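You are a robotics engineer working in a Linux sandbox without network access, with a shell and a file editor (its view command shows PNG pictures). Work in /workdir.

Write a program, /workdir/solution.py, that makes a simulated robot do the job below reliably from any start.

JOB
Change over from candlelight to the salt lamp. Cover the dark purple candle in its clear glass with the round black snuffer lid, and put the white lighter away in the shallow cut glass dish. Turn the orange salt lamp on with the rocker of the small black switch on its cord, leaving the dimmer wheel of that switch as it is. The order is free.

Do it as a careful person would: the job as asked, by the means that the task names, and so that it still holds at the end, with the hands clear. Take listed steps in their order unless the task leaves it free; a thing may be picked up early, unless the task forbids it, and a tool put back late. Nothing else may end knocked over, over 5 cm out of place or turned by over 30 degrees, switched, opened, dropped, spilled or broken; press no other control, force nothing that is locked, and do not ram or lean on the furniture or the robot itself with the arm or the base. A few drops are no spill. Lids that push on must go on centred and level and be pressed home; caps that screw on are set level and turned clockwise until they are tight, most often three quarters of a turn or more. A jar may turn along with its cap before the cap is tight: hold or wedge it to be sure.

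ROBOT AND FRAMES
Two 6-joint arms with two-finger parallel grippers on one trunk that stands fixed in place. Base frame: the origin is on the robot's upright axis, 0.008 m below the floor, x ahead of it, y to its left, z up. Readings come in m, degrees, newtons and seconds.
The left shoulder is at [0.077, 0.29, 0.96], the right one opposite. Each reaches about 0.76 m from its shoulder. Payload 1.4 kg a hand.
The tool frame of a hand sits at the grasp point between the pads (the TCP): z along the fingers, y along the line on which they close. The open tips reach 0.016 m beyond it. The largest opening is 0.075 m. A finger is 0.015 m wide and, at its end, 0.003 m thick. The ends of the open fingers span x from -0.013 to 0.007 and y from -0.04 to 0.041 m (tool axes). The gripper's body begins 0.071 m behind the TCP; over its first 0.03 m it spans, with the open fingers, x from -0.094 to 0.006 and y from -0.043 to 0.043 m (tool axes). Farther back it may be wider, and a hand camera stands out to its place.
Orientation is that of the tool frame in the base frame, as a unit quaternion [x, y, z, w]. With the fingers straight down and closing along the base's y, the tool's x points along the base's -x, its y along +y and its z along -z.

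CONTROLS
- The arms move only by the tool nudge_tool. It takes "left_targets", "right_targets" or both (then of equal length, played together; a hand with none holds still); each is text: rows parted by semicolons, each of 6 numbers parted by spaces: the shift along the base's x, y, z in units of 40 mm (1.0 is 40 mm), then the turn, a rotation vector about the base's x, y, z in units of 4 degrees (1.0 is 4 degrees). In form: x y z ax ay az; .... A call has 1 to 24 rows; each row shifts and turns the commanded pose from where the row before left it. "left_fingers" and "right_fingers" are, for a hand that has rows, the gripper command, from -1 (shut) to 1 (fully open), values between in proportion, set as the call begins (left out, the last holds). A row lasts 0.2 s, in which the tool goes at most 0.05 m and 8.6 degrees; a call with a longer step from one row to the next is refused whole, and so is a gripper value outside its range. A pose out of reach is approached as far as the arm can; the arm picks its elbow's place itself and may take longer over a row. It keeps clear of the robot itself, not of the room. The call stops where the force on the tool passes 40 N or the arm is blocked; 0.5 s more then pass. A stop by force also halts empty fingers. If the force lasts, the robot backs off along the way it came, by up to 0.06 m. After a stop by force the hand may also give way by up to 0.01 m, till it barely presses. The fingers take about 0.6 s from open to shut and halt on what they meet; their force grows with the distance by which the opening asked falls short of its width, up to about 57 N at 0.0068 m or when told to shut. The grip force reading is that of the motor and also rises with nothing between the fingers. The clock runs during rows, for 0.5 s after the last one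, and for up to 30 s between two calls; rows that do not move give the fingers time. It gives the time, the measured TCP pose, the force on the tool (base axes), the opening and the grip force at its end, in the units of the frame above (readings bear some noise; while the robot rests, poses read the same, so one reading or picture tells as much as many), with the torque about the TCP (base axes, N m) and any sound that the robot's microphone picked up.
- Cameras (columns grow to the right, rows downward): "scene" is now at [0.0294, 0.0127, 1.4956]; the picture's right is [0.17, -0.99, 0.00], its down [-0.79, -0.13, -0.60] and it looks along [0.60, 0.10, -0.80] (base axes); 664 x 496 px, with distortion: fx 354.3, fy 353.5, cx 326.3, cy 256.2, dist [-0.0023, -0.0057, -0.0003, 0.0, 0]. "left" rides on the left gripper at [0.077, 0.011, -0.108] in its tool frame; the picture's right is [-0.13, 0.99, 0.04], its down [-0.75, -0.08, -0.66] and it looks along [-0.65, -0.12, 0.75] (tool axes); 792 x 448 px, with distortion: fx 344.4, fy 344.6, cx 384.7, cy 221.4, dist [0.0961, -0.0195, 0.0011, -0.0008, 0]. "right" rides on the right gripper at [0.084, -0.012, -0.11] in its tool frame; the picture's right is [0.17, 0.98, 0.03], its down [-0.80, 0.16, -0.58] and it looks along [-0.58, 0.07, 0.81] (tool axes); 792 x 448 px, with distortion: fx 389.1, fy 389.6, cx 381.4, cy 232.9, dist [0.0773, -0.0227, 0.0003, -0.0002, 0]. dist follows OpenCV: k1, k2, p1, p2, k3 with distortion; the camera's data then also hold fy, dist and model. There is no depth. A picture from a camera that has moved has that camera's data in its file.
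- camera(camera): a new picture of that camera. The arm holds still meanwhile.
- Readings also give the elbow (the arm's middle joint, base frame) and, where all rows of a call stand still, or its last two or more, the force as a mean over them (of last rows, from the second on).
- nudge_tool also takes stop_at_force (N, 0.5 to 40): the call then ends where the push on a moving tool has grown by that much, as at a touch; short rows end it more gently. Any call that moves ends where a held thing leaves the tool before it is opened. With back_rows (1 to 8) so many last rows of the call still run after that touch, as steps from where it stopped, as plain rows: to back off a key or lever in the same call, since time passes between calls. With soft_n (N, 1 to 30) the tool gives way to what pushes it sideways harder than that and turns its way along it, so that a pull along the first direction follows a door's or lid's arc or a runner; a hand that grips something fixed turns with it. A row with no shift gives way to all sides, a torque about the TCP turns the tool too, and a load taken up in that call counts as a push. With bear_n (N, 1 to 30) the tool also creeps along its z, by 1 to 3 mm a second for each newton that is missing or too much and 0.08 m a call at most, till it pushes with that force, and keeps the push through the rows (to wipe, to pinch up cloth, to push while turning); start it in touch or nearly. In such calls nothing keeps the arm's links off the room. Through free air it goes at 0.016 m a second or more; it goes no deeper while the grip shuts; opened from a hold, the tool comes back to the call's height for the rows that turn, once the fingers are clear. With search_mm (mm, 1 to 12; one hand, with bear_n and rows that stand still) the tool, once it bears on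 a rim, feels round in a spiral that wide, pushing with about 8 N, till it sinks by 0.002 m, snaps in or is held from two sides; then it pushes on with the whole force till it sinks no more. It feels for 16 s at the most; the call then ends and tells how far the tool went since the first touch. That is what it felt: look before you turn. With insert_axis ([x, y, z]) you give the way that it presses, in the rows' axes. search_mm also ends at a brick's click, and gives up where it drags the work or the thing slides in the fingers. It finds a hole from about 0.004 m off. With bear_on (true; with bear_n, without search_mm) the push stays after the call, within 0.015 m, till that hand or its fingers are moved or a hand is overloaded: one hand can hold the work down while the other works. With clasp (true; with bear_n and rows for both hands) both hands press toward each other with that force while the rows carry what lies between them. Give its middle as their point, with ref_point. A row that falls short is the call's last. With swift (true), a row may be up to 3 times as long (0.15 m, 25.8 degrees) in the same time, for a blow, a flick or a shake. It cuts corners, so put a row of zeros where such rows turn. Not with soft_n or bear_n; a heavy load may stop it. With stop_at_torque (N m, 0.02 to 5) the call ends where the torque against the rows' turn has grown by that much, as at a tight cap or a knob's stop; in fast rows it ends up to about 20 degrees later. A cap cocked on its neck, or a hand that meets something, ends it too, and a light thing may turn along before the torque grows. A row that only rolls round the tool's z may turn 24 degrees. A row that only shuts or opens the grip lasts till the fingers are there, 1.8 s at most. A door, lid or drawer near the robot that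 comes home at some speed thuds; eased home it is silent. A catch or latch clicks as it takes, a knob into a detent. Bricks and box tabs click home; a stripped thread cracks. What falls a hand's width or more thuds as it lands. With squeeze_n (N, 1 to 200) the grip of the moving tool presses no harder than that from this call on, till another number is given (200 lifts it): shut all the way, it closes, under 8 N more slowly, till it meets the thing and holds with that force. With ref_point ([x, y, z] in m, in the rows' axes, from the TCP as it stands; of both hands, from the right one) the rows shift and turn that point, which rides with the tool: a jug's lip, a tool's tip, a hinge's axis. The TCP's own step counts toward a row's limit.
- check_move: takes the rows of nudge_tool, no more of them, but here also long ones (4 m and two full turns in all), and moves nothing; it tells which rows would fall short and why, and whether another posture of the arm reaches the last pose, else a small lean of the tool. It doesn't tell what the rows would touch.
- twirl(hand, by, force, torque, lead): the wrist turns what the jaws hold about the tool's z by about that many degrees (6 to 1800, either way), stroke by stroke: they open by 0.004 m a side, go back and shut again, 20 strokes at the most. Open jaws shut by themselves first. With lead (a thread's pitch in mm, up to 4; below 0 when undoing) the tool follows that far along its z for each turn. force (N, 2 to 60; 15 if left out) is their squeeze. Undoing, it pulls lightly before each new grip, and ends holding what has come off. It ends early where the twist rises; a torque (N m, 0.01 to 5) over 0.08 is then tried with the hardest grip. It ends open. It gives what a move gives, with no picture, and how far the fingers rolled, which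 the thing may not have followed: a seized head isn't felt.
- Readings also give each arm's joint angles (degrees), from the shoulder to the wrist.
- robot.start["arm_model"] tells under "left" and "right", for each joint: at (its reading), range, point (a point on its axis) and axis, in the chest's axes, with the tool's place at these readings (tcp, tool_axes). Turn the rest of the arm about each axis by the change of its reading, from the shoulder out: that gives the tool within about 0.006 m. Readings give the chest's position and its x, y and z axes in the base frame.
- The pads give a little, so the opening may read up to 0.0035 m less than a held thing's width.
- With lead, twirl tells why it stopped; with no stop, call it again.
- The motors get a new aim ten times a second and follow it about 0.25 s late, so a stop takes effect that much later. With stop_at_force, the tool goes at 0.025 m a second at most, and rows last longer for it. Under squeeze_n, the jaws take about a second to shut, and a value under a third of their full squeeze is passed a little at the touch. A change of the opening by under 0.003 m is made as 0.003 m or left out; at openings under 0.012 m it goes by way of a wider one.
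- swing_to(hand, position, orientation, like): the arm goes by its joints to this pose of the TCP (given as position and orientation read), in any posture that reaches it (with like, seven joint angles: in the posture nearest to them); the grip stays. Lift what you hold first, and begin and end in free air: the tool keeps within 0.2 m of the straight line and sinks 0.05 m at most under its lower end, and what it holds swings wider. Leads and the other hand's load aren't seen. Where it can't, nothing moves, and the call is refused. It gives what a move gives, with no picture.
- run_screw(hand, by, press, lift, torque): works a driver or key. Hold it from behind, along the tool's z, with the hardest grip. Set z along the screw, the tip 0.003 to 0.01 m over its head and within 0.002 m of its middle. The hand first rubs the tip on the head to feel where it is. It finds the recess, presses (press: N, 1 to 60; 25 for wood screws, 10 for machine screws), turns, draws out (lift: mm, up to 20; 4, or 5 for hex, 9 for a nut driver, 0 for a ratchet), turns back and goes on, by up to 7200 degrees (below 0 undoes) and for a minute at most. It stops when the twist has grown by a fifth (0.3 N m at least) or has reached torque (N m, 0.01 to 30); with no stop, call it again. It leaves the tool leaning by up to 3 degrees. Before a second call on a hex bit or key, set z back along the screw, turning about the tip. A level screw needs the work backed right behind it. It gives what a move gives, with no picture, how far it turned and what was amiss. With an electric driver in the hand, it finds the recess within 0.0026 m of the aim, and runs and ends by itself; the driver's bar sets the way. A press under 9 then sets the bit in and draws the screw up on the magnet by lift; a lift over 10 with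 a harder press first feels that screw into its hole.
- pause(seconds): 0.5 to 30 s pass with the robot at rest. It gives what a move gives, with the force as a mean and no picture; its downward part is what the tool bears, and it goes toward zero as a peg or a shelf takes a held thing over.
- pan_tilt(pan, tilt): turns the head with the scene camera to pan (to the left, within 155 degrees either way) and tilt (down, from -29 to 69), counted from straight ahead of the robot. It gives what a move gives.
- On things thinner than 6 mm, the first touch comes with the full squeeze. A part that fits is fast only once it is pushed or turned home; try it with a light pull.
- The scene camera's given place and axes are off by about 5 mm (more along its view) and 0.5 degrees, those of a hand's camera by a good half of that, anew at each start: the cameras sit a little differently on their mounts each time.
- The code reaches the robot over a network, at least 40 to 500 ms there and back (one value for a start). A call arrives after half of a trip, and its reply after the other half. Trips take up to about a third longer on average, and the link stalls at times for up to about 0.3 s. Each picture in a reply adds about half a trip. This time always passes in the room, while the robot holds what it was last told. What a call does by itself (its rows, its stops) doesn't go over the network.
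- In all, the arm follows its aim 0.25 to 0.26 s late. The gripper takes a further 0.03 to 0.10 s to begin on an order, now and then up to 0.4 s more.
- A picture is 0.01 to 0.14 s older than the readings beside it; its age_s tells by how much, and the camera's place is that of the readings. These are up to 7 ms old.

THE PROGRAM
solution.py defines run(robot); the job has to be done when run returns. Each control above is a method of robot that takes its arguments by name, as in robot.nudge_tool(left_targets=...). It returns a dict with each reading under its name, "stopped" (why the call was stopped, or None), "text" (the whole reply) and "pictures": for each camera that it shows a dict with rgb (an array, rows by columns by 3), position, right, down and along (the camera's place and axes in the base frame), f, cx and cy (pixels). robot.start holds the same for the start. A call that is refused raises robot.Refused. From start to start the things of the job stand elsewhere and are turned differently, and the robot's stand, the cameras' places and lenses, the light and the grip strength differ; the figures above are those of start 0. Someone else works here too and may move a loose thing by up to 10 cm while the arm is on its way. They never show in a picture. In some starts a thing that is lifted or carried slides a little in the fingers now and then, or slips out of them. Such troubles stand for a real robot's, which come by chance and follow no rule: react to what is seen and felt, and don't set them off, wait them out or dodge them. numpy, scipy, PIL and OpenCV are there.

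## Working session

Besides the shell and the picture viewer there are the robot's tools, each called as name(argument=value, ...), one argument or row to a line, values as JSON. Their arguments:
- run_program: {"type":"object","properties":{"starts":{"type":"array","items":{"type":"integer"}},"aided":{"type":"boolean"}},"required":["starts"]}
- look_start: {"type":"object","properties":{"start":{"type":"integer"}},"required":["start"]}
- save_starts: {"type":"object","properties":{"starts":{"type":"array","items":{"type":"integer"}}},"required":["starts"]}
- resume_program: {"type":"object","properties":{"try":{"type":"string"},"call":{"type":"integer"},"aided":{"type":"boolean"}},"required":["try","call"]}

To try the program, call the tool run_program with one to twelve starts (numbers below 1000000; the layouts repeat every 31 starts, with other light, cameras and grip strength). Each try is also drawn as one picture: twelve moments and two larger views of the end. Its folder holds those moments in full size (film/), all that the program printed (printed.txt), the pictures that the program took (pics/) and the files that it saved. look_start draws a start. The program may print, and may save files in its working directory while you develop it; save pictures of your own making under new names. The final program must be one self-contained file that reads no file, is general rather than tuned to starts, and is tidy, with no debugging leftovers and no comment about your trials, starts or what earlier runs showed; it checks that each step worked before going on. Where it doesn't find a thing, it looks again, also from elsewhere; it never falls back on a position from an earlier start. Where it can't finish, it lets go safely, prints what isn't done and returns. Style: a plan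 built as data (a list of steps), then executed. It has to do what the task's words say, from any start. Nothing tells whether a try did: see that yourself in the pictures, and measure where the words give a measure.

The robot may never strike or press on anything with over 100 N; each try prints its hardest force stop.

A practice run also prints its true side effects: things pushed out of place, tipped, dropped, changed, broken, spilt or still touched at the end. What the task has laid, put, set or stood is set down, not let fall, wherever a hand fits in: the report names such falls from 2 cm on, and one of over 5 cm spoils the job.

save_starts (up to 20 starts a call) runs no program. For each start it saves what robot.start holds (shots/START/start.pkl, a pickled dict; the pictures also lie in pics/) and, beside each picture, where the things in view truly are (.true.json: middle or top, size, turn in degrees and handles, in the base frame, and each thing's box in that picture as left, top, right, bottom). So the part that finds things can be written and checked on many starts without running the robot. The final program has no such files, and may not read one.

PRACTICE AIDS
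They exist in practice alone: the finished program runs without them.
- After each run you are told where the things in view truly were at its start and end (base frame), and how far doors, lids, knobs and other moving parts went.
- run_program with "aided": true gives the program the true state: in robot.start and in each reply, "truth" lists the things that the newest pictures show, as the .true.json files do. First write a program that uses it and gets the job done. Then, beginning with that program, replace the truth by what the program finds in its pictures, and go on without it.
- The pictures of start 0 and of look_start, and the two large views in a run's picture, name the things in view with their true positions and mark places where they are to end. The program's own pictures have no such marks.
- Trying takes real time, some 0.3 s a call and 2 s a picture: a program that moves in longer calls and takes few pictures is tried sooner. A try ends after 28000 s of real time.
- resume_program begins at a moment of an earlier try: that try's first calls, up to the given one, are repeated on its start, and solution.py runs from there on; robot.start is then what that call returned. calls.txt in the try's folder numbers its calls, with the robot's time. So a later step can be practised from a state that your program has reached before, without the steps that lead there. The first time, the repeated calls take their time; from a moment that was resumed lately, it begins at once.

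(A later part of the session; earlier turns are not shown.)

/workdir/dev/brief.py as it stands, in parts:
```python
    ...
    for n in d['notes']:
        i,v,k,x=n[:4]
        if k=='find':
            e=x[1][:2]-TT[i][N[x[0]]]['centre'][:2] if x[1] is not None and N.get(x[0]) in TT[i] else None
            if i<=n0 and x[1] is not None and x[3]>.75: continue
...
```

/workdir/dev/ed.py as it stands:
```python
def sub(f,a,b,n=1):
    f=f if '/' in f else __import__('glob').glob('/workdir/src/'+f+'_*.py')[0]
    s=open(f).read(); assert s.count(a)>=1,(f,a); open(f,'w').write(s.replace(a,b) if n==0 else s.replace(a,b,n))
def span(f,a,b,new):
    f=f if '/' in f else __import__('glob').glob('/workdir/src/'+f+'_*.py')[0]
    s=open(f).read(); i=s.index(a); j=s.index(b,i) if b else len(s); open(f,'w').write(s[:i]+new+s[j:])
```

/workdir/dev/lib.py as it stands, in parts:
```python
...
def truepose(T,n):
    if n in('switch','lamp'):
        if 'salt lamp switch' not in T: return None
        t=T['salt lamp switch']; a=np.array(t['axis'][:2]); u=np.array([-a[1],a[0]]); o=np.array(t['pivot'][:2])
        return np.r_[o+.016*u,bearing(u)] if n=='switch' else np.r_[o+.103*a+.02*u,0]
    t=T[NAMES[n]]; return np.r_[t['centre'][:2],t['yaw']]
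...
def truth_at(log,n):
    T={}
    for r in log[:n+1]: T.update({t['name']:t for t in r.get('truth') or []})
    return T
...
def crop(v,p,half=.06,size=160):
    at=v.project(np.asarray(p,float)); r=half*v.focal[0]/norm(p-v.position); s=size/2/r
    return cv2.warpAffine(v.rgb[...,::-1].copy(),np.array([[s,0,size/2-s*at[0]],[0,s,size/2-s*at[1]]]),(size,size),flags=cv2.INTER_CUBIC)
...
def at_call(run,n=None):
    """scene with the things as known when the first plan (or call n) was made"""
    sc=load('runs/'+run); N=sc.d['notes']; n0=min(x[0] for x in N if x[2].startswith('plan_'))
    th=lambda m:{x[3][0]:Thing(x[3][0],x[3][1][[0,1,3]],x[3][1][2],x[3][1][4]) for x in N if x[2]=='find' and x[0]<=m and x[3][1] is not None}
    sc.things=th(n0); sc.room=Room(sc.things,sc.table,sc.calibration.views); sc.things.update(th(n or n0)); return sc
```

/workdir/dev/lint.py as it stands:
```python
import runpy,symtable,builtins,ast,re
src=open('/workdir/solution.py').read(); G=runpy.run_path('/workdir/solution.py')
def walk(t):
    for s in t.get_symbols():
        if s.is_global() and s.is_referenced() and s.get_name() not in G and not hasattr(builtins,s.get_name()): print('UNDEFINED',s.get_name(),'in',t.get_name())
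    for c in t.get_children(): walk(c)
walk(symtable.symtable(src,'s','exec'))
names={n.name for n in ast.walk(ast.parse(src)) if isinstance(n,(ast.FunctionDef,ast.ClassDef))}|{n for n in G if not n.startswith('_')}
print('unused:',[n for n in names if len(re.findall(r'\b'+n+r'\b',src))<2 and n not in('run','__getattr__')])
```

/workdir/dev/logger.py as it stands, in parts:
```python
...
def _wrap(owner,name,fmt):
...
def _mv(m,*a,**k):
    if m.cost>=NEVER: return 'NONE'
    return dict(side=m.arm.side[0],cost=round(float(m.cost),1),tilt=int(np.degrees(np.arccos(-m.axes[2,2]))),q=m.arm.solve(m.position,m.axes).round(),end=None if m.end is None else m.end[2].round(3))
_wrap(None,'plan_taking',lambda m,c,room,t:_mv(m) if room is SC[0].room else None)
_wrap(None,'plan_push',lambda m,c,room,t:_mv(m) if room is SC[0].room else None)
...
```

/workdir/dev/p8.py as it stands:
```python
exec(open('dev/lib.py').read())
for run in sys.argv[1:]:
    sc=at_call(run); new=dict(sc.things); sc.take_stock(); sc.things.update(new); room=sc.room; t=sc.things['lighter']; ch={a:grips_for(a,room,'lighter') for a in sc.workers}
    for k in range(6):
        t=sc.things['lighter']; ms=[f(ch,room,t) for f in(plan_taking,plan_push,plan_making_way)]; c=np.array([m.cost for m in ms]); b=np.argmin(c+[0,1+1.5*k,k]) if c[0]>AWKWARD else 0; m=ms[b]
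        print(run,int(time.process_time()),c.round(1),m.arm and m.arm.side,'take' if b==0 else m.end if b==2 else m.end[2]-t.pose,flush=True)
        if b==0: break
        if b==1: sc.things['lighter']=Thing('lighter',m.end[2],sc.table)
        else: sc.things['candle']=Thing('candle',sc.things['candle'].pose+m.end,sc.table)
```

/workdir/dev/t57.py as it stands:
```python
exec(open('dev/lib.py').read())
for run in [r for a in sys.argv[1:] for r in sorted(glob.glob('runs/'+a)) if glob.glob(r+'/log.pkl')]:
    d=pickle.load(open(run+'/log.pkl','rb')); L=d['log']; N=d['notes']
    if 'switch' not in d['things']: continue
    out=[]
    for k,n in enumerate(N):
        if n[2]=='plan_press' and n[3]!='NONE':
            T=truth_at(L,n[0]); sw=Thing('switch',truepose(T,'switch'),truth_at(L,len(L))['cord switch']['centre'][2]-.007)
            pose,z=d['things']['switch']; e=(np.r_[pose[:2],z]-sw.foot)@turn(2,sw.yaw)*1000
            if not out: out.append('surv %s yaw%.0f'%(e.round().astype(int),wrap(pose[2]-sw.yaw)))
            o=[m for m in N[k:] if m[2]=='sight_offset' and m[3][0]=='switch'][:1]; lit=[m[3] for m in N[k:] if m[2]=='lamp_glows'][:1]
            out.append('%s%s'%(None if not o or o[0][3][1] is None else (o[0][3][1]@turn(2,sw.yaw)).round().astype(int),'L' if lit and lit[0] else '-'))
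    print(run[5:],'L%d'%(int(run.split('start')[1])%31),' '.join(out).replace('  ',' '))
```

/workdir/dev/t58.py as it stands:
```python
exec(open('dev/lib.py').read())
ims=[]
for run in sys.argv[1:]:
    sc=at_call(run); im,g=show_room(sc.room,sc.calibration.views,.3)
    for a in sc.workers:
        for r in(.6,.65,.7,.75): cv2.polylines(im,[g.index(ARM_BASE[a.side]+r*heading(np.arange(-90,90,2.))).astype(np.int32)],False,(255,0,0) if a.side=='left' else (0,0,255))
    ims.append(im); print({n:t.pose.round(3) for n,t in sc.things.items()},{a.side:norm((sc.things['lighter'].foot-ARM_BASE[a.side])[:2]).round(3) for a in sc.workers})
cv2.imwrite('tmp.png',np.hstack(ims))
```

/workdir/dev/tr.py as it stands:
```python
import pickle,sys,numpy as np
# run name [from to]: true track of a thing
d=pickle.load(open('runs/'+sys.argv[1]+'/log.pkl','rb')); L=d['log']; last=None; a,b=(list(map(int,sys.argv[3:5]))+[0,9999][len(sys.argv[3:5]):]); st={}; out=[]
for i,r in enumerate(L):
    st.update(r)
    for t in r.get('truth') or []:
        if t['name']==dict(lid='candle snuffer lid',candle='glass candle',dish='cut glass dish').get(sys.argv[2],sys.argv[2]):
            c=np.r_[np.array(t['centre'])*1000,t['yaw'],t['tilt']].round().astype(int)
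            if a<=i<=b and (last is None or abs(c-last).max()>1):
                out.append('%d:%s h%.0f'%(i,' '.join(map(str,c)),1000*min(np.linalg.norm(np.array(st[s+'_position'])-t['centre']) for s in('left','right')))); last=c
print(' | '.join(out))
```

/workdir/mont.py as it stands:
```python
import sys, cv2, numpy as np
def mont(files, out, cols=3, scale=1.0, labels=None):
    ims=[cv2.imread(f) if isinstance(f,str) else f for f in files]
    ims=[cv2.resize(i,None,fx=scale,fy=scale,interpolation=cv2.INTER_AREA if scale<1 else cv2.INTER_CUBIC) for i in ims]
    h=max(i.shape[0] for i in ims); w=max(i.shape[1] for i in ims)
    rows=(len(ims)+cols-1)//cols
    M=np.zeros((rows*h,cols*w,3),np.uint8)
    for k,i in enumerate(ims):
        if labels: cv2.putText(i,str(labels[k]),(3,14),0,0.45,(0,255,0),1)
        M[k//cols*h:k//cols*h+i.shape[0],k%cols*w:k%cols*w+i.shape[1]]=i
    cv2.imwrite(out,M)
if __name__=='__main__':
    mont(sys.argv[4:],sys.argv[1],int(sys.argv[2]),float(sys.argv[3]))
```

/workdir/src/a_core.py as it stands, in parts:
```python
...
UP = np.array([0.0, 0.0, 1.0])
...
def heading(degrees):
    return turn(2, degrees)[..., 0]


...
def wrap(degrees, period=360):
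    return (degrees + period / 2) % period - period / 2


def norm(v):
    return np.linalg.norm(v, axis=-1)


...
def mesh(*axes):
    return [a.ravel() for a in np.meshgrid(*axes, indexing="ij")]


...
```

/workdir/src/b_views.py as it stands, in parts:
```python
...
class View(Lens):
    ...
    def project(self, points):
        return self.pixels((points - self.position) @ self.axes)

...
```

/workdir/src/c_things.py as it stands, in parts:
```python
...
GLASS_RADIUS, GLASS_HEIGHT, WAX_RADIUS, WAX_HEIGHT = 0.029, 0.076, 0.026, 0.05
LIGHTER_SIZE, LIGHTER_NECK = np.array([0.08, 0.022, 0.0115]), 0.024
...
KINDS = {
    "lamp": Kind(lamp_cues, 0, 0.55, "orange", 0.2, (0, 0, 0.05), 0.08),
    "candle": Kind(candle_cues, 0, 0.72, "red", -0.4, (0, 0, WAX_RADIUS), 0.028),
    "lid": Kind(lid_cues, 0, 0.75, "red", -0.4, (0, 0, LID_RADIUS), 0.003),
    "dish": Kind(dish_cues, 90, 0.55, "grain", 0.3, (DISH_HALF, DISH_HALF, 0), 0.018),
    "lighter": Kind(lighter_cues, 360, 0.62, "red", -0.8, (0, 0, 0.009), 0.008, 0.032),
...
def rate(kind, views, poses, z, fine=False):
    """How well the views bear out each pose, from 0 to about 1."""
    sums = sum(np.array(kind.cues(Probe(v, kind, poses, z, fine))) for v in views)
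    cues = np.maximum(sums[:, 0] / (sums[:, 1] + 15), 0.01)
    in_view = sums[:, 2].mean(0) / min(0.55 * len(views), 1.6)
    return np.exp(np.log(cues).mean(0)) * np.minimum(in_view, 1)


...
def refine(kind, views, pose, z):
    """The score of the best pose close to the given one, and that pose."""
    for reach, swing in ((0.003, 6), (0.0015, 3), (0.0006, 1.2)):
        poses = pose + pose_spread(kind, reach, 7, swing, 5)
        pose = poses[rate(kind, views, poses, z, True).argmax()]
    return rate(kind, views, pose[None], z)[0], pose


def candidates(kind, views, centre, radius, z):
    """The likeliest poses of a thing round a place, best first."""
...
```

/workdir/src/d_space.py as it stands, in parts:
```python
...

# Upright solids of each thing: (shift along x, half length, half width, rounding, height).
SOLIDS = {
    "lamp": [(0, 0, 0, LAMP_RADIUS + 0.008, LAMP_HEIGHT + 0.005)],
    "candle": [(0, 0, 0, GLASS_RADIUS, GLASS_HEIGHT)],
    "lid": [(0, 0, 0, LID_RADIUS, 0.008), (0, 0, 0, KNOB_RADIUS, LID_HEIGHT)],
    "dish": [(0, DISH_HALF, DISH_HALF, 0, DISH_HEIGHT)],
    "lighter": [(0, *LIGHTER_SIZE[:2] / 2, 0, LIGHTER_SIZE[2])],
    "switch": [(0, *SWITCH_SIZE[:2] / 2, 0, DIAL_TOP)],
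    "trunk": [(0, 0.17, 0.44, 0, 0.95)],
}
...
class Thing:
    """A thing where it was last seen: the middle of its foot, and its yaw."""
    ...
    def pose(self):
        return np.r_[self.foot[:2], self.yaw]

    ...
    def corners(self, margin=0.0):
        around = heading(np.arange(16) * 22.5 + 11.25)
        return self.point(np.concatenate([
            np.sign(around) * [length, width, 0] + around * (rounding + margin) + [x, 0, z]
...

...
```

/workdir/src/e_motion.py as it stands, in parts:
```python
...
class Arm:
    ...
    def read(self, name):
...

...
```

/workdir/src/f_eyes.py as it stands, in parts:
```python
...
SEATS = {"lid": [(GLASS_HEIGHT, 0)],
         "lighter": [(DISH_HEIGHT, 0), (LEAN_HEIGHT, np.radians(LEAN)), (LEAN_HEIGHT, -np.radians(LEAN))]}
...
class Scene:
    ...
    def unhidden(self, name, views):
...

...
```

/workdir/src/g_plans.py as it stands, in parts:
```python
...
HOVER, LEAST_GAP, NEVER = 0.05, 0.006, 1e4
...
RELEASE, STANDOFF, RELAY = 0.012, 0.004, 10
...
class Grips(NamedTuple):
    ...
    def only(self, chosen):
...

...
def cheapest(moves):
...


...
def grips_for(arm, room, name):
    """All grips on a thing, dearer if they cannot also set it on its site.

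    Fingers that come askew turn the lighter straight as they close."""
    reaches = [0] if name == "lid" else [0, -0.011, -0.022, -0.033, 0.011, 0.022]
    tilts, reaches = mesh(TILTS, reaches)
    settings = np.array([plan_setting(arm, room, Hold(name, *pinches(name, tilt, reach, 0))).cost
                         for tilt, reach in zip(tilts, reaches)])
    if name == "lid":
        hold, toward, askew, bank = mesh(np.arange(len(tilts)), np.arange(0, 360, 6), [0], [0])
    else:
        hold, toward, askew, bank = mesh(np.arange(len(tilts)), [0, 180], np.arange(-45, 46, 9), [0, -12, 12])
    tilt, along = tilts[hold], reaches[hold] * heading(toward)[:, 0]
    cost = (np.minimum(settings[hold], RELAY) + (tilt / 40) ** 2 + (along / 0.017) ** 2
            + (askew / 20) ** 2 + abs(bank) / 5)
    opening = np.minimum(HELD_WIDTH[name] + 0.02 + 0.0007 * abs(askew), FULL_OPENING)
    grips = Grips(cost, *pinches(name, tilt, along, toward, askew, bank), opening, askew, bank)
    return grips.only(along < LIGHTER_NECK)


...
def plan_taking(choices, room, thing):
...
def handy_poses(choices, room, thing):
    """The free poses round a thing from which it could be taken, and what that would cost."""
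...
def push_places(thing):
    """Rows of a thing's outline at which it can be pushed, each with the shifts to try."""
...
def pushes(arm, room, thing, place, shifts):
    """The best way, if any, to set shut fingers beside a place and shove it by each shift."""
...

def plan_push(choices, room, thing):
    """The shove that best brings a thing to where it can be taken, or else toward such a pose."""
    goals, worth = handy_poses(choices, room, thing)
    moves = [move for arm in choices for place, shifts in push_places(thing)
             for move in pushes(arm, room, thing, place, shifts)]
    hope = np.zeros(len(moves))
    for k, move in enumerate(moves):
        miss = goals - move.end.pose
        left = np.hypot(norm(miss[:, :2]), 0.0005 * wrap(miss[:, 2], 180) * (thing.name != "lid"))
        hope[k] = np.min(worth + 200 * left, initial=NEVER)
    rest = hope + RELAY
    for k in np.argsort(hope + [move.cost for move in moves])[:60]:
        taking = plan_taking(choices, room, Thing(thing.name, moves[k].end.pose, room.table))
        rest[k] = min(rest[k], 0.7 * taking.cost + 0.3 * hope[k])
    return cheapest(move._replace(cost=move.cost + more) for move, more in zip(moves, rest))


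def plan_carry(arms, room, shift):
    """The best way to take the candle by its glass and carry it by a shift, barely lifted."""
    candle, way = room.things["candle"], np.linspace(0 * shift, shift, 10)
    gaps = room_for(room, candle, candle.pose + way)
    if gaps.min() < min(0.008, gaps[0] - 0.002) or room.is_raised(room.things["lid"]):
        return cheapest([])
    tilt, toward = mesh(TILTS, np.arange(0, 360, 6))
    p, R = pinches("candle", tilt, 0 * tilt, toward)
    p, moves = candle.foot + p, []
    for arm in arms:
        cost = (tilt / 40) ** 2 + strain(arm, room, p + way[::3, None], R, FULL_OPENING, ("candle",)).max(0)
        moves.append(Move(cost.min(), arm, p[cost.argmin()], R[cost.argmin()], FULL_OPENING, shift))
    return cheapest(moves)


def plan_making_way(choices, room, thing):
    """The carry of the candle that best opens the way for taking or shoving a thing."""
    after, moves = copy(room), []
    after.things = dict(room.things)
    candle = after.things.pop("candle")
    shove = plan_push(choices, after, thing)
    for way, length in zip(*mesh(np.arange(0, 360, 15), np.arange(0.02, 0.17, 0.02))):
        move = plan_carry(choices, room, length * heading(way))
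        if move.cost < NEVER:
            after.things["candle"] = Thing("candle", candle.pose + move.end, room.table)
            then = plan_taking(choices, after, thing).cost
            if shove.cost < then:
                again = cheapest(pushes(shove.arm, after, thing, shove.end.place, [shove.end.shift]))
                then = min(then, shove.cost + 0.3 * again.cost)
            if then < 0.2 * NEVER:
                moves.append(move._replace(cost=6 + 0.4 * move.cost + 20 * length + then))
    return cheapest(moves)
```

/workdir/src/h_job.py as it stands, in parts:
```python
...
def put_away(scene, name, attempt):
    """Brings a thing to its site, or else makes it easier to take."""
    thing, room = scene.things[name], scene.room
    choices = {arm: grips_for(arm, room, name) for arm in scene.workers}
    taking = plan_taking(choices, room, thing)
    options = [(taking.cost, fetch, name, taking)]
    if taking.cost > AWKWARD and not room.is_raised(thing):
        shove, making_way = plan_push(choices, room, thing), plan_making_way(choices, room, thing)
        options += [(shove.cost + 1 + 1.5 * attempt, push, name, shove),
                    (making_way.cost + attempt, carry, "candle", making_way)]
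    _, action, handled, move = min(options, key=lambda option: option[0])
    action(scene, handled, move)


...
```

run_program(
  starts=[209,190,196,216,210],
  aided=true,
)

```text
start 209: the program ran to its end; ended at 368 s after 195 calls; force stops 0; side effects: none; picture: runs/039_start209/film.png
truly, at the start (base frame, m): candle snuffer lid middle [0.47, 0.039, 0.776], turned -167.0 degrees; glass candle middle [0.566, -0.019, 0.801], turned -83.0 degrees; lighter middle [0.68, -0.006, 0.769], turned -89.0 degrees; cut glass dish middle [0.561, 0.113, 0.774], turned -35.0 degrees; salt lamp switch middle [0.72, -0.179, 0.778], turned to -12.0 degrees (shut -12.0, open 12.0); lipstick cap middle [0.362, 0.086, 0.813], turned -95.0 degrees; lipstick middle [0.362, 0.086, 0.796], turned -95.0 degrees; lipstick cap middle [0.4, 0.171, 0.813], turned -125.0 degrees; lipstick middle [0.4, 0.171, 0.796], turned -125.0 degrees; lipstick cap middle [0.461, 0.174, 0.813], turned -133.0 degrees; lipstick middle [0.461, 0.174, 0.796], turned -133.0 degrees; dimmer dial middle [0.695, -0.16, 0.782], turned to 120.0 degrees (shut -120.0, open 120.0); palette lid middle [0.535, 0.283, 0.775], turned to -0.0 degrees (shut 0.0, open 135.0); cord switch middle [0.707, -0.17, 0.77], turned 142.0 degrees; eyeshadow pot lid middle [0.585, 0.2, 0.783], turned -128.0 degrees; eyeshadow palette middle [0.535, 0.283, 0.768], turned -22.0 degrees
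truly, at the end (base frame, m): candle snuffer lid middle [0.566, -0.018, 0.853], turned -177.0 degrees; glass candle middle [0.566, -0.019, 0.801], turned -83.0 degrees; lighter middle [0.556, 0.106, 0.788], turned -154.0 degrees; cut glass dish middle [0.563, 0.115, 0.774], turned -34.0 degrees; salt lamp switch middle [0.72, -0.179, 0.778], turned to 12.0 degrees (shut -12.0, open 12.0)
truly, parts that move: salt lamp switch turns from -12 (shut) to 12 (open) degrees: -12 at the start, -12 to 12 on the way, 12 at the end; dimmer dial turns from -120 (shut) to 120 (open) degrees: 120 at the start, 120 to 120 on the way, 120 at the end; palette lid turns from 0 (shut) to 135 (open) degrees: -0 at the start, -0 to -0 on the way, -0 at the end; lighter button slides from 0 (shut) to 4 (open) mm: -0 at the start, -0 to -0 on the way, -0 at the end
Setback: the right arm was stopped: stopped in row 5 (right hand): the held thing left the tool; the commanded pose is now the measured one

start 190: the program ran to its end; ended at 497 s after 224 calls; force stops 0; side effects: none; picture: runs/039_start190/film.png
truly, at the start (base frame, m): candle snuffer lid middle [0.497, -0.033, 0.765], turned -131.0 degrees; glass candle middle [0.591, -0.116, 0.79], turned -129.0 degrees; lighter middle [0.698, -0.066, 0.758], turned -93.0 degrees; cut glass dish middle [0.592, 0.052, 0.763], turned -117.0 degrees; salt lamp switch middle [0.728, -0.252, 0.766], turned to -12.0 degrees (shut -12.0, open 12.0); lipstick cap middle [0.355, 0.082, 0.801], turned -82.0 degrees; lipstick middle [0.355, 0.082, 0.785], turned -82.0 degrees; lipstick cap middle [0.441, 0.129, 0.801], turned -159.0 degrees; lipstick middle [0.441, 0.129, 0.785], turned -159.0 degrees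; lipstick cap middle [0.479, 0.092, 0.801], turned -148.0 degrees; lipstick middle [0.479, 0.092, 0.785], turned -148.0 degrees; palette lid middle [0.55, 0.22, 0.763], turned to -0.0 degrees (shut 0.0, open 135.0); eyeshadow palette middle [0.55, 0.22, 0.756], turned -65.0 degrees; eyeshadow pot lid middle [0.652, 0.2, 0.772], turned -118.0 degrees; swatch card middle [0.615, 0.284, 0.752], turned -128.0 degrees; eyeshadow pot middle [0.652, 0.2, 0.762], turned -118.0 degrees
truly, at the end (base frame, m): candle snuffer lid middle [0.596, -0.049, 0.841], turned -137.0 degrees; glass candle middle [0.595, -0.051, 0.79], turned -131.0 degrees; lighter middle [0.61, 0.062, 0.776], turned -162.0 degrees; cut glass dish middle [0.595, 0.061, 0.763], turned -117.0 degrees; salt lamp switch middle [0.728, -0.252, 0.766], turned to 12.0 degrees (shut -12.0, open 12.0)
truly, parts that move: salt lamp switch turns from -12 (shut) to 12 (open) degrees: -12 at the start, -12 to 12 on the way, 12 at the end; palette lid turns from 0 (shut) to 135 (open) degrees: -0 at the start, -0 to -0 on the way, -0 at the end; dimmer dial turns from -120 (shut) to 120 (open) degrees: 120 at the start, 120 to 120 on the way, 120 at the end; lighter button slides from 0 (shut) to 4 (open) mm: -0 at the start, -0 to -0 on the way, -0 at the end
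Setback: the candle is no longer where it was

start 196: the program ran to its end; ended at 322 s after 188 calls; force stops 0; side effects: none; picture: runs/039_start196/film.png
truly, at the start (base frame, m): candle snuffer lid middle [0.463, -0.343, 0.777], turned -54.0 degrees; glass candle middle [0.442, -0.466, 0.802], turned 2.0 degrees; lighter middle [0.351, -0.51, 0.769], turned 172.0 degrees; cut glass dish middle [0.337, -0.338, 0.775], turned 162.0 degrees; lipstick cap middle [0.355, -0.25, 0.813], turned -149.0 degrees; lipstick cap middle [0.317, -0.221, 0.813], turned -161.0 degrees; lipstick middle [0.355, -0.25, 0.797], turned -149.0 degrees; lipstick middle [0.317, -0.221, 0.797], turned -161.0 degrees; lipstick cap middle [0.422, -0.261, 0.813], turned 177.0 degrees; lipstick middle [0.422, -0.261, 0.797], turned 177.0 degrees; lighter button middle [0.314, -0.499, 0.769], slid to -0.0 (shut 0.0, open 0.004); makeup sponge middle [0.535, -0.432, 0.782]; palette lid middle [0.524, -0.237, 0.774], turned to -0.0 degrees (shut 0.0, open 135.0); eyeshadow palette middle [0.524, -0.237, 0.768], turned -141.0 degrees; nail polish cap middle [0.576, -0.388, 0.801], turned 165.0 degrees; glass lid middle [0.524, -0.538, 0.834], turned 167.0 degrees
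truly, at the end (base frame, m): candle snuffer lid middle [0.368, -0.531, 0.853], turned 12.0 degrees; glass candle middle [0.368, -0.53, 0.802], turned 4.0 degrees; lighter middle [0.327, -0.344, 0.788], turned -151.0 degrees; cut glass dish middle [0.337, -0.338, 0.775], turned 162.0 degrees
truly, parts that move: lighter button slides from 0 (shut) to 4 (open) mm: -0 at the start, -0 to -0 on the way, -0 at the end; palette lid turns from 0 (shut) to 135 (open) degrees: -0 at the start, -0 to -0 on the way, -0 at the end; sliding window slides from 0 (shut) to 400 (open) mm: 0 at the start, 0 to 0 on the way, 0 at the end; dimmer dial turns from -120 (shut) to 120 (open) degrees: 120 at the start, 120 to 120 on the way, 120 at the end; salt lamp switch turns from -12 (shut) to 12 (open) degrees: -12 at the start, -12 to 12 on the way, 12 at the end
Setback: the candle is no longer where it was

start 216: the program ran to its end; ended at 1242 s after 678 calls; force stops 0; side effects: none; picture: runs/039_start216/film.png
truly, at the start (base frame, m): candle snuffer lid middle [0.668, 0.093, 0.779], turned 126.0 degrees; glass candle middle [0.595, -0.042, 0.804], turned -122.0 degrees; lighter middle [0.729, -0.016, 0.772], turned -24.0 degrees; cut glass dish middle [0.54, 0.029, 0.777], turned -136.0 degrees; salt lamp switch middle [0.784, -0.238, 0.78], turned to -12.0 degrees (shut -12.0, open 12.0); lipstick cap middle [0.466, 0.126, 0.815], turned -166.0 degrees; lipstick middle [0.466, 0.126, 0.799], turned -166.0 degrees; lipstick cap middle [0.533, 0.15, 0.815], turned -113.0 degrees; lipstick middle [0.533, 0.15, 0.799], turned -113.0 degrees; lipstick cap middle [0.591, 0.105, 0.815], turned -120.0 degrees; lipstick middle [0.591,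 0.105, 0.799], turned -120.0 degrees; palette lid middle [0.599, 0.213, 0.777], turned to -0.0 degrees (shut 0.0, open 135.0); eyeshadow palette middle [0.599, 0.213, 0.77], turned -31.0 degrees; eyeshadow pot lid middle [0.71, 0.172, 0.786], turned -177.0 degrees; eyeshadow pot middle [0.71, 0.172, 0.777], turned -177.0 degrees
truly, at the end (base frame, m): candle snuffer lid middle [0.648, -0.064, 0.855], turned 118.0 degrees; glass candle middle [0.646, -0.066, 0.804], turned -122.0 degrees; lighter middle [0.767, 0.055, 0.772], turned -46.0 degrees; cut glass dish middle [0.54, 0.029, 0.777], turned -136.0 degrees; salt lamp switch middle [0.783, -0.237, 0.78], turned to 12.0 degrees (shut -12.0, open 12.0)
truly, parts that move: salt lamp switch turns from -12 (shut) to 12 (open) degrees: -12 at the start, -12 to 12 on the way, 12 at the end; palette lid turns from 0 (shut) to 135 (open) degrees: -0 at the start, -0 to -0 on the way, -0 at the end; lighter button slides from 0 (shut) to 4 (open) mm: -0 at the start, -0 to -0 on the way, -0 at the end; dimmer dial turns from -120 (shut) to 120 (open) degrees: 120 at the start, 120 to 120 on the way, 120 at the end
Setback: the fingers do not hold the lighter
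Setback: the lighter is out of reach
Setback: the lighter is out of reach
Not done: put the lighter in the dish

start 210: the program ran to its end; ended at 502 s after 267 calls; force stops 0; side effects: none; picture: runs/039_start210/film.png
truly, at the start (base frame, m): candle snuffer lid middle [0.522, 0.021, 0.782], turned -99.0 degrees; glass candle middle [0.642, -0.088, 0.808], turned 39.0 degrees; lighter middle [0.719, -0.043, 0.775], turned 12.0 degrees; cut glass dish middle [0.631, 0.066, 0.78], turned -147.0 degrees; lipstick cap middle [0.434, 0.067, 0.819], turned -177.0 degrees; lipstick cap middle [0.468, 0.135, 0.819], turned -149.0 degrees; lipstick middle [0.434, 0.067, 0.802], turned -177.0 degrees; lipstick middle [0.468, 0.135, 0.802], turned -149.0 degrees; lipstick cap middle [0.534, 0.091, 0.819], turned -140.0 degrees; lipstick middle [0.534, 0.091, 0.802], turned -140.0 degrees; palette lid middle [0.58, 0.237, 0.78], turned to -0.0 degrees (shut 0.0, open 135.0); eyeshadow palette middle [0.58, 0.237, 0.773], turned -74.0 degrees; eyeshadow pot lid middle [0.671, 0.164, 0.789], turned -134.0 degrees; eyeshadow pot middle [0.671, 0.164, 0.78], turned -134.0 degrees; swatch card middle [0.658, 0.309, 0.77], turned -128.0 degrees; nail polish cap middle [0.729, 0.162, 0.807], turned -146.0 degrees
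truly, at the end (base frame, m): candle snuffer lid middle [0.594, -0.026, 0.859], turned -81.0 degrees; glass candle middle [0.592, -0.027, 0.808], turned 24.0 degrees; lighter middle [0.618, 0.063, 0.794], turned -3.0 degrees; cut glass dish middle [0.631, 0.066, 0.78], turned -147.0 degrees; salt lamp switch middle [0.763, -0.228, 0.784], turned to 12.0 degrees (shut -12.0, open 12.0)
truly, parts that move: palette lid turns from 0 (shut) to 135 (open) degrees: -0 at the start, -0 to -0 on the way, -0 at the end; salt lamp switch turns from -12 (shut) to 12 (open) degrees: -12 at the start, -12 to 12 on the way, 12 at the end; dimmer dial turns from -120 (shut) to 120 (open) degrees: 120 at the start, 120 to 120 on the way, 120 at the end; lighter button slides from 0 (shut) to 4 (open) mm: -0 at the start, -0 to -0 on the way, -0 at the end
Setback: the candle is no longer where it was
Setback: the candle is no longer where it was
```

```bash
cd /workdir && sed -i "s/if s.is_global() and/if t.get_name()!='top' and s.is_global() and/" dev/lint.py; R=$(ls runs | grep '^0' | tail -1 | cut -c1-3); python3 dev/t57.py "${R}_*"; python3 dev/brief.py "${R}_*" | cut -c1-700
```

```text
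039_start190 L4 surv [-1 1 0] yaw-1 [ 1 0 -1]L
039_start196 L10 surv [-2 1 -1] yaw0 [-2 0 1]- [ 0 -1 0]L
039_start209 L23 surv [-1 -1 0] yaw-0 [1 2 0]L
039_start210 L24 surv [-1 1 -1] yaw-2 [-1 0 1]L
039_start216 L30 surv [-2 2 0] yaw-1 [0 1 0]L
== 039_start190 L4 225 calls 652MB: v21 can s0.73 h0 e[-4 -66]|v21 can s0.73 h0 e[-4 -66]|54 take NONE|54 take r c7 t46|54 take l c12 t44|54 take l c11 t46|54 take l c11 t49|54 take l c13 t51|54 take NONE|54 take r c11 t53|54 take NONE|54 take NONE|54 take NONE|54 take NONE|54 take NONE|54 take l c16 t51|54 take NONE|54 take r c10 t53|54 take r c10 t53|54 take NONE|54 take NONE|54 take NONE|54 take NONE|54 take NONE|54 take NONE|54 take NONE|54 take NONE|54 take NONE|54 take NONE|54 take NONE|54 take r c11 t53|54 take NONE|54 take NONE|54 take NONE|54 take NONE|54 take NONE|54 take NONE|54 take NONE|54 take NONE|54 take NONE|54 take r c11 t53|54 take NONE|54 take NONE|54 take NONE|54 take NO
== 039_start196 L10 189 calls 621MB: v8 lam s0.62 h1|v8 swi None|v8 swi None|v21 lam s0.61 h0|v21 lam s0.62 h-0|51 take r c0 t24|grip21.4|64 set r c0 t14|v30 lig s0.94 h18 e[-1 -1]{d12 z13 t10}|dark|87 press r c3 t34|v36 can None|v39 can None|v43 can s0.73 h-0 e[-1 -2]|v46 can s0.83 h-0 e[0 -1]|114 SETBACK the candle is no longer where it was|dark|v52 swi s0.92 h-0|125 press r c3 t34|lit|149 take r c4 t1|grip16.2|161 set r c3 t2|v66 lid s0.85 h76 e[-0 -1]{d1 z51 t0}|lit
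== 039_start209 L23 196 calls 639MB: 54 take r c10 t51|grip21.3|71 set r c1 t42|v25 dis None|v26 dis None|v29 dis s0.86 h0 e[3 1]|v33 lig s0.89 h18 e[2 1]{d11 z14 t10}|dark|112 press r c4 t40|lit|135 take r c4 t32|grip15.8|148 SETBACK the right row 5 (right hand): the held thing left |v49 lid s0.94 h0 e[-2 -0]{d116 z-25 t0}|156 take r c4 t32|grip15.8|168 set r c3 t32|v57 lid s0.90 h76 e[2 1]{d1 z52 t0}|lit
== 039_start210 L24 268 calls 631MB: 53 take NONE|53 take NONE|53 take NONE|53 take NONE|53 take NONE|53 take NONE|53 take NONE|53 take NONE|53 take NONE|53 take NONE|53 take NONE|53 take NONE|53 take NONE|53 take NONE|53 take NONE|53 take NONE|53 take NONE|53 take NONE|53 take NONE|53 take NONE|53 take NONE|53 take NONE|53 take NONE|53 take NONE|53 take NONE|53 take NONE|53 take NONE|53 push l c34 t49|53 way r c14 t40|v23 can None|v24 can None|v27 can None|v31 can s0.88 h-0 e[0 -1]|v34 can s0.78 h-0 e[-7 -6]|79 SETBACK the candle is no longer where it was|81 take r c12 t52|81 take r c7 t48|81 take r c8 t50|81 take r c8 t48|81 take r c8 t44|81 take r c10 t50|81 take r c8 t48|81 take r c10 t5
== 039_start216 L30 679 calls 628MB: v21 can None|v21 can None|60 take NONE|60 take NONE|60 take NONE|60 take NONE|60 take NONE|60 take NONE|60 take NONE|60 take NONE|60 take NONE|60 take NONE|60 take NONE|60 take NONE|60 take NONE|60 take NONE|60 take NONE|60 take NONE|60 take NONE|60 take NONE|60 take NONE|60 take NONE|60 take NONE|60 take NONE|60 take NONE|60 take NONE|60 take NONE|60 take NONE|60 take NONE|60 take NONE|60 take NONE|60 take NONE|60 take NONE|60 take NONE|60 take NONE|60 take NONE|60 take NONE|60 take NONE|60 take NONE|60 take NONE|60 take NONE|60 take NONE|60 take NONE|60 take NONE|60 take NONE|60 take NONE|60 take NONE|60 take NONE|60 take NONE|60 take NONE|60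 take NONE|
```

```bash
cd /workdir && python3 - <<'E'
exec(open('/workdir/dev/ed.py').read())
sub('dev/logger.py',"_wrap(None,'plan_taking',lambda m,c,room,t:_mv(m) if room is SC[0].room else None)","_wrap(None,'plan_taking',lambda m,c,room,t:_mv(m) if room is SC[0].room and t is room.things.get(t.name) else None)")
sub('dev/brief.py',"        i,v,k,x=n[:4]\n","        i,v,k,x=n[:4]\n        if k=='plan_taking' and out and out[-1].startswith('%d take'%i): continue\n")
sub('dev/brief.py',"[:900]","[:int(__import__('os').environ.get('W',900))]")
E
W=1500 python3 dev/brief.py 039_start216 039_start210; python3 dev/tr.py 039_start216 lighter | cut -c1-700;  python3 dev/tr.py 039_start216 'glass candle' | cut -c1-500; sed -i 's/sc=at_call(run); im,g/sc=at_call(run); new=dict(sc.things); sc.take_stock(); sc.things.update(new); im,g/' dev/t58.py; python3 dev/t58.py 039_start216 033_start154
```

```text
== 039_start216 L30 679 calls 628MB: v21 can None|v21 can None|60 take NONE|60 push l c30 t61|60 way r c17 t40|grip56.2|v31 can s0.96 h-0 e[-1 -0]|104 take NONE|104 push l c29 t61|104 way r c17 t40|grip56.2|v37 can s0.90 h-0 e[-0 -1]|130 take r c19 t53|130 push l c16 t54|130 way r c17 t40|grip56.0|v43 can s0.93 h-0 e[-2 1]|167 take NONE|167 push l c29 t61|167 way r c17 t40|grip56.4|v49 can s0.94 h-0 e[-2 1]|194 take r c19 t53|194 push l c16 t54|194 way r c17 t40|211 SETBACK the fingers do not hold the lighter|v55 lig s0.87 h-0 e[0 -2]{d216 z-5 t0}|220 take NONE|220 push l c30 t52|220 way r c21 t40|grip56.6|v61 can s0.91 h-0 e[-0 -2]|246 take NONE|246 push l c32 t52|246 way r c21 t40|grip56.4|v67 can s0.93 h-0 e[-2 0]|273 take NONE|273 push l c20 t64|273 way r c21 t40|grip56.2|v73 can s0.92 h-0 e[-2 -0]|300 take NONE|300 push l c32 t52|300 way r c21 t40|grip56.6|v79 can s0.90 h-0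 e[-2 -2]|grip56.6|v86 can s0.96 h-0 e[-1 -1]|dark|368 press r c7 t54|lit|395 take l c14 t40|395 push l c10 t46|395 way r c18 t40|v96 lid None|v97 lid None|v100 lid s0.94 h-0 e[0 -1]{d161 z-25 t0}|v104 lid s0.98 h-0 e[0 -1]{d105 z-25 t0}|428 take r c9 t52|grip15.6|443 set r c3 t53|v112 lid s0.87 h76 e[-1 0]{d3 z51 t0}|464 take NONE|464 push l c34 t58|464 way NONE|v119 lig s0.85 h-0 e[1 -1]{d216 z-5 t0}|485 take NONE|485 push l c30 t61|485 way NONE|v121 lid None|v124 lid s0.84 h76 e[0 -3]{d3 z51 t0}|v128 lig s0.77 h-0 e[0 -1]{d217 z-5 t0}|516 take NONE|516 push l c33 t52|516 way NONE|v134 lig s0.81 h-0 e[1 -2]{d218 z-5 t0}|537 take NONE|53
== 039_start210 L24 268 calls 631MB: 53 take NONE|53 push l c34 t49|53 way r c14 t40|v23 can None|v24 can None|v27 can None|v31 can s0.88 h-0 e[0 -1]|v34 can s0.78 h-0 e[-7 -6]|79 SETBACK the candle is no longer where it was|81 take r c12 t52|81 push r c12 t52|81 way r c16 t32|v36 lig [3 -4 1]|v37 lig [3 -4 1]|v37 can [3 4 2]|grip21.8|93 set r c5 t53|v43 lig s0.90 h22 e[1 -3]{d17 z14 t11}|112 take l c3 t43|v44 lig None|v45 lig None|v45 can [3 4 2]|v48 lig s0.86 h22 e[1 -2]{d17 z14 t11}|grip21.8|144 set l c2 t32|v50 can [3 4 2]|v51 can [3 4 2]|v54 lig s0.91 h18 e[1 -1]{d13 z14 t11}|v55 can [2 4 2]|v56 can [2 4 2]|dark|166 press r c5 t46|v59 can [3 4 2]|v60 can [3 4 2]|lit|v63 can [3 4 2]|190 take r c4 t32|grip16.0|202 set r c3 t32|v66 can [4 4 4]|v67 can [3 3 2]|v71 lid s0.89 h76 e[1 -0]{d4 z51 t0}|220 take r c8 t36|grip15.6|232 set r c3 t36|v74 can None|v78 can s0.87 h-0 e[-0 1]|241 SETBACK the candle is no longer where it was|241 set r c3 t36|v84 lid s0.86 h76 e[0 1]{d2 z51 t0}|lit
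0:729 -16 772 -24 0 h468 | 211:754 1 772 -8 0 h70 | 476:756 9 772 -10 0 h46 | 504:756 11 772 -11 0 h31 | 505:756 20 772 -13 0 h32 | 506:756 26 772 -15 0 h32 | 507:758 37 772 -19 0 h33 | 509:757 39 772 -21 0 h62 | 528:758 36 772 -18 0 h50 | 549:759 47 772 -22 0 h44 | 568:761 49 772 -29 0 h44 | 569:762 50 772 -31 0 h45 | 591:763 51 772 -34 0 h45 | 611:765 54 772 -40 0 h45 | 612:767 55 772 -46 0 h46
0:595 -42 804 -122 0 h336 | 40:643 -66 804 -122 0 h131 | 81:640 -67 805 -122 1 h18 | 82:638 -68 805 -122 1 h18 | 83:638 -72 805 -122 1 h18 | 84:642 -88 812 -123 1 h19 | 85:648 -95 817 -122 0 h18 | 86:654 -105 823 -122 1 h18 | 87:657 -104 825 -122 1 h18 | 88:653 -105 810 -122 1 h16 | 89:654 -105 807 -122 2 h16 | 90:652 -105 804 -122 1 h16 | 91:652 -105 820 -122 0 h18 | 92:655 -104 823 -122 1 h17 | 93:659 -103 821 -122 2 h17 | 94:659 -103 812 -122 1 h16 | 95:656 -104 804 -122 0 h17 | 116:649 -106 
{'lamp': array([ 0.848, -0.162,  0.   ]), 'candle': array([ 0.643, -0.068,  0.   ]), 'lid': array([0.668, 0.091, 0.   ]), 'dish': array([ 0.536,  0.032, 44.1  ]), 'lighter': array([  0.73 ,  -0.019, 336.6  ]), 'switch': array([  0.773,  -0.229, 131.8  ])} {'left': np.float64(0.742), 'right': np.float64(0.726)}
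{'lamp': array([ 0.848, -0.162,  0.   ]), 'candle': array([ 0.595, -0.043,  0.   ]), 'lid': array([0.668, 0.093, 0.   ]), 'dish': array([ 0.539,  0.029, 44.5  ]), 'lighter': array([  0.729,  -0.017, 336.9  ]), 'switch': array([  0.773,  -0.227, 130.9  ])} {'left': np.float64(0.74), 'right': np.float64(0.727)}
```

View /workdir/tmp.png

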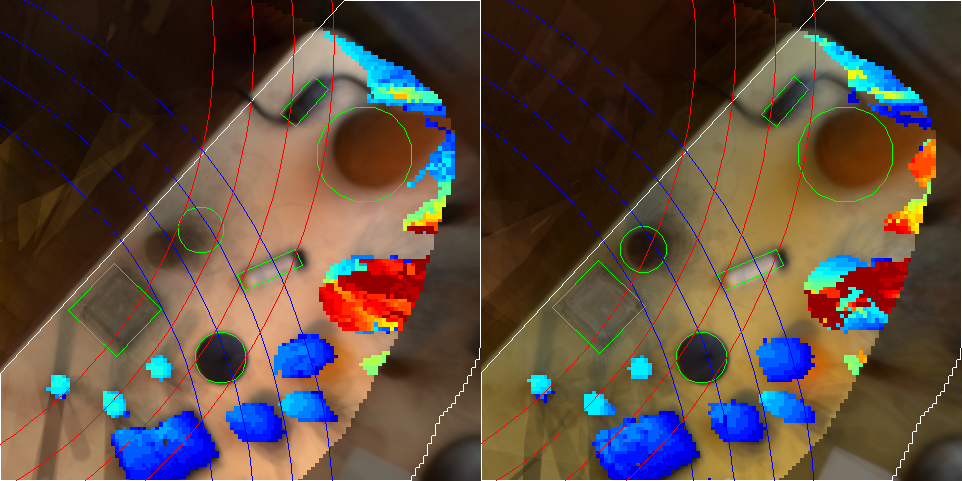

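```bash
cd /workdir && python3 - <<'E'
exec(open('/workdir/dev/ed.py').read())
sub('g','''    return grips.only(along < LIGHTER_NECK)''','''    bite = (LIGHTER_SIZE[0] / 2 - abs(along)) * heading(askew)[:, 0] - LIGHTER_SIZE[1] / 2 * abs(heading(askew)[:, 1])
    return grips.only((along < LIGHTER_NECK) & (bite > 0.002))''')
sub('g','''Fingers that come askew turn the lighter straight as they close."""''','''Fingers that come askew turn the lighter straight as they close, if both reach past its end."""''')
span('g','def plan_push(choices, room, thing):','def plan_carry(','''def plan_push(choices, room, thing):
    """The shove that best brings a thing to where it can be taken, or else toward such a pose."""
    goals, worth = handy_poses(choices, room, thing)

    def outlook(pose):
        miss = goals - pose
        left = np.hypot(norm(miss[:, :2]), 0.0005 * wrap(miss[:, 2], 180) * (thing.name != "lid"))
        return np.min(worth + 200 * left, initial=NEVER)

    def in_full(move):
        taking = plan_taking(choices, room, Thing(thing.name, move.end.pose, room.table))
        hope = outlook(move.end.pose)
        onward = hope + RELAY if hope < outlook(thing.pose) - 1 else NEVER
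        return move._replace(cost=move.cost + min(onward, taking.cost + 0.3 * np.clip(hope - taking.cost, -9, 9)))

    moves = [move for arm in choices for place, shifts in push_places(thing)
             for move in pushes(arm, room, thing, place, shifts)]
    moves.sort(key=lambda move: move.cost + outlook(move.end.pose))
    return cheapest(map(in_full, moves[:60]))


''')
span('g','def plan_making_way(choices, room, thing):',None,'''def plan_making_way(choices, room, thing):
    """The carry of the candle that best opens the way for taking a thing, or for shoving it first."""
    after, moves = copy(room), []
    after.things = dict(room.things)
    candle = after.things.pop("candle")
    shove = plan_push(choices, after, thing)
    for way, length in zip(*mesh(np.arange(0, 360, 15), np.arange(0.02, 0.17, 0.02))):
        move = plan_carry(choices, room, length * heading(way))
        if move.cost >= NEVER:
            continue
        after.things["berth"] = Thing("berth", candle.pose + move.end, room.table)
        then = plan_taking(choices, after, thing).cost
        if shove.cost < min(then, NEVER):
            again = cheapest(pushes(shove.arm, after, thing, shove.end.place, [shove.end.shift]))
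            taking = plan_taking(choices, after, Thing(thing.name, shove.end.pose, room.table))
            then = min(then, again.cost + min(taking.cost, shove.cost + RELAY))
        moves.append(move._replace(cost=6 + 0.4 * move.cost + 20 * length + then))
    return cheapest(moves)


''')
sub('d','''    "trunk":''','''    "berth": [(0, 0, 0, GLASS_RADIUS + 0.005, GLASS_HEIGHT)],
    "trunk":''')
sub('d','''rounding, height).
SOLIDS''','''rounding, height).
# A berth is the room that the candle may take up once it has been set down elsewhere.
SOLIDS''')
sub('h','''        options += [(shove.cost + 1 + 1.5 * attempt, push, name, shove),
                    (making_way.cost + attempt, carry, "candle", making_way)]''','''        options += [(shove.cost + 1 + attempt, push, name, shove),
                    (making_way.cost + 1.5 * attempt, carry, "candle", making_way)]''')
sub('dev/p8.py','[0,1+1.5*k,k]','[0,1+k,1.5*k]')
sub('dev/p8.py','        if b==0: break','        if b==0 or c.min()>=NEVER: break')
sub('dev/p8.py',"'take' if b==0 else","'take' if b==0 or c.min()>=NEVER else")
E
export OMP_NUM_THREADS=1; echo 039_start216 033_start154 035_start181 033_start150 039_start210 030_start24 035_start177 039_start190 037_start190 030_start15 030_start18 | tr ' ' '\n' | timeout 560 xargs -P2 -n1 python3 dev/p8.py 2>&1 | sed 's/  */ /g' | cut -c1-110 | sort -s -k1,1
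```

```text
030_start15 37 [10000.5 16.1 14.5] right [ 0.0207 -0.0773 0. ]
030_start15 66 [ 6.3 6.5 13.7] right take
030_start18 24 [10001. 14.5 14.2] right [-0.0566 0.0566 0. ]
030_start18 38 [ 7.5 6.6 12.7] right take
030_start24 24 [10001.8 32.7 13.5] right [ 0.04 -0.0693 0. ]
030_start24 38 [ 5.5 8.8 12.4] right take
033_start150 23 [10000.9 32.7 23.5] right [-0.0283 0.0283 0. ]
033_start150 33 [10000.9 17.7 22.8] right [-0.0181 0.0386 13.1599]
033_start150 43 [11.4 16.2 17.9] left take
033_start154 23 [10000.5 26.5 17.6] right [ 0.1131 -0.1131 0. ]
033_start154 36 [10000.5 8.4 14.8] left [-0.0352 -0.0478 10.1828]
033_start154 50 [ 3.3 5.8 10.3] right take
035_start177 29 [10000.3 10001.6 15.5] right [-0. -0.08 0. ]
035_start177 48 [10.1 7.8 14.2] left take
035_start181 23 [10001. 10002.6 24.8] right [ 0.03 -0.052 0. ]
035_start181 34 [10001. 17.2 10008. ] right [-0.018 0.0386 13.1599]
035_start181 44 [11.4 12.6 18.4] left take
037_start190 34 [10000.7 6.3 12.5] right [ -0.0287 0.0164 -49.1659]
037_start190 59 [2.1 5.4 8.5] right take
039_start190 31 [10000.7 13.4 14.1] right [ 0.0707 -0.0707 0. ]
039_start190 49 [ 9.5 5.8 12.5] right take
039_start210 23 [10001.7 33.7 14.5] right [ 0.04 -0.0693 0. ]
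039_start210 36 [ 6.5 9.2 13.2] right take
039_start216 25 [10000.1 29.7 17.1] right [ 0.0849 -0.0849 0. ]
039_start216 37 [10000.1 8.5 15.1] left [-0.0354 -0.0477 10.1828]
039_start216 52 [ 3.4 5.3 10.5] right take
```

```bash
cd /workdir && cat > dev/t66.py <<'E'
exec(open('dev/lib.py').read())
sc=at_call('039_start210',80); V=sc.V[32:35]; T=truth_at(sc.log,80); tp=truepose(T,'candle'); ims=[]; k=KINDS['candle']; est=sc.things['candle']
print(tp,est.pose,[ (refine(k,V,p,sc.table)) for p in candidates(k,V,np.r_[tp[:2],0],.06,sc.table)], refine(k,V,tp,sc.table))
for v in V:
    print(rate(k,[v],np.array([tp,est.pose]),sc.table),rate(k,[v],np.array([tp,est.pose]),sc.table,True))
    w=copy(v); w.rgb=v.rgb.copy()
    for p in v.project(est.corners()).astype(int): cv2.circle(w.rgb,p.tolist(),1,(0,255,0),-1)
    ims.append(crop(w,est.foot+.04*UP,.1,260))
for run,vs in(('039_start210',(41,44)),('039_start210',(46,49)),('035_start168',(37,40)),('035_start168',(63,66))):
    sc=at_call(run,110); V=sc.unhidden('lighter',sc.V[slice(*vs)]); tp=truepose(truth_at(sc.log,V[-1].ncall),'lighter'); out=[]
    for h,s in SEATS['lighter']:
        k=KINDS['lighter']._replace(slope=s); z=sc.table+h; s_,p=refine(k,V,candidates(k,V,sc.things['dish'].foot,.03,z)[0],z); out.append('%.2f %s'%(s_,((p-tp)[:2]*1000).round()))
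    print(run,out)
cv2.imwrite('tmp.png',np.hstack(ims))
E
python3 dev/t66.py
```

```text
[ 0.593 -0.027 24.   ] [ 0.5863 -0.0331  0.    ] [(np.float64(0.7764671060742757), array([ 0.5863, -0.0332,  0.    ]))] (np.float64(0.8276690017915413), array([ 0.593 , -0.0268, 24.    ]))
[0.7006 0.8797] [0.3161 0.7197]
[0.8524 0.855 ] [0.4206 0.3863]
[0.9303 0.5446] [0.561  0.1215]
039_start210 ['0.90 [ 1. -3.]', '0.85 [ 0. -1.]', '0.51 [ 3. -1.]']
039_start210 ['0.86 [ 1. -2.]', '0.76 [ 1. -2.]', '0.50 [ 9. -3.]']
035_start168 ['0.91 [-1. -4.]', '0.82 [-2. -2.]', '0.56 [6. 1.]']
035_start168 ['0.86 [-2. -2.]', '0.77 [-2. -2.]', '0.55 [ 1. -2.]']
```

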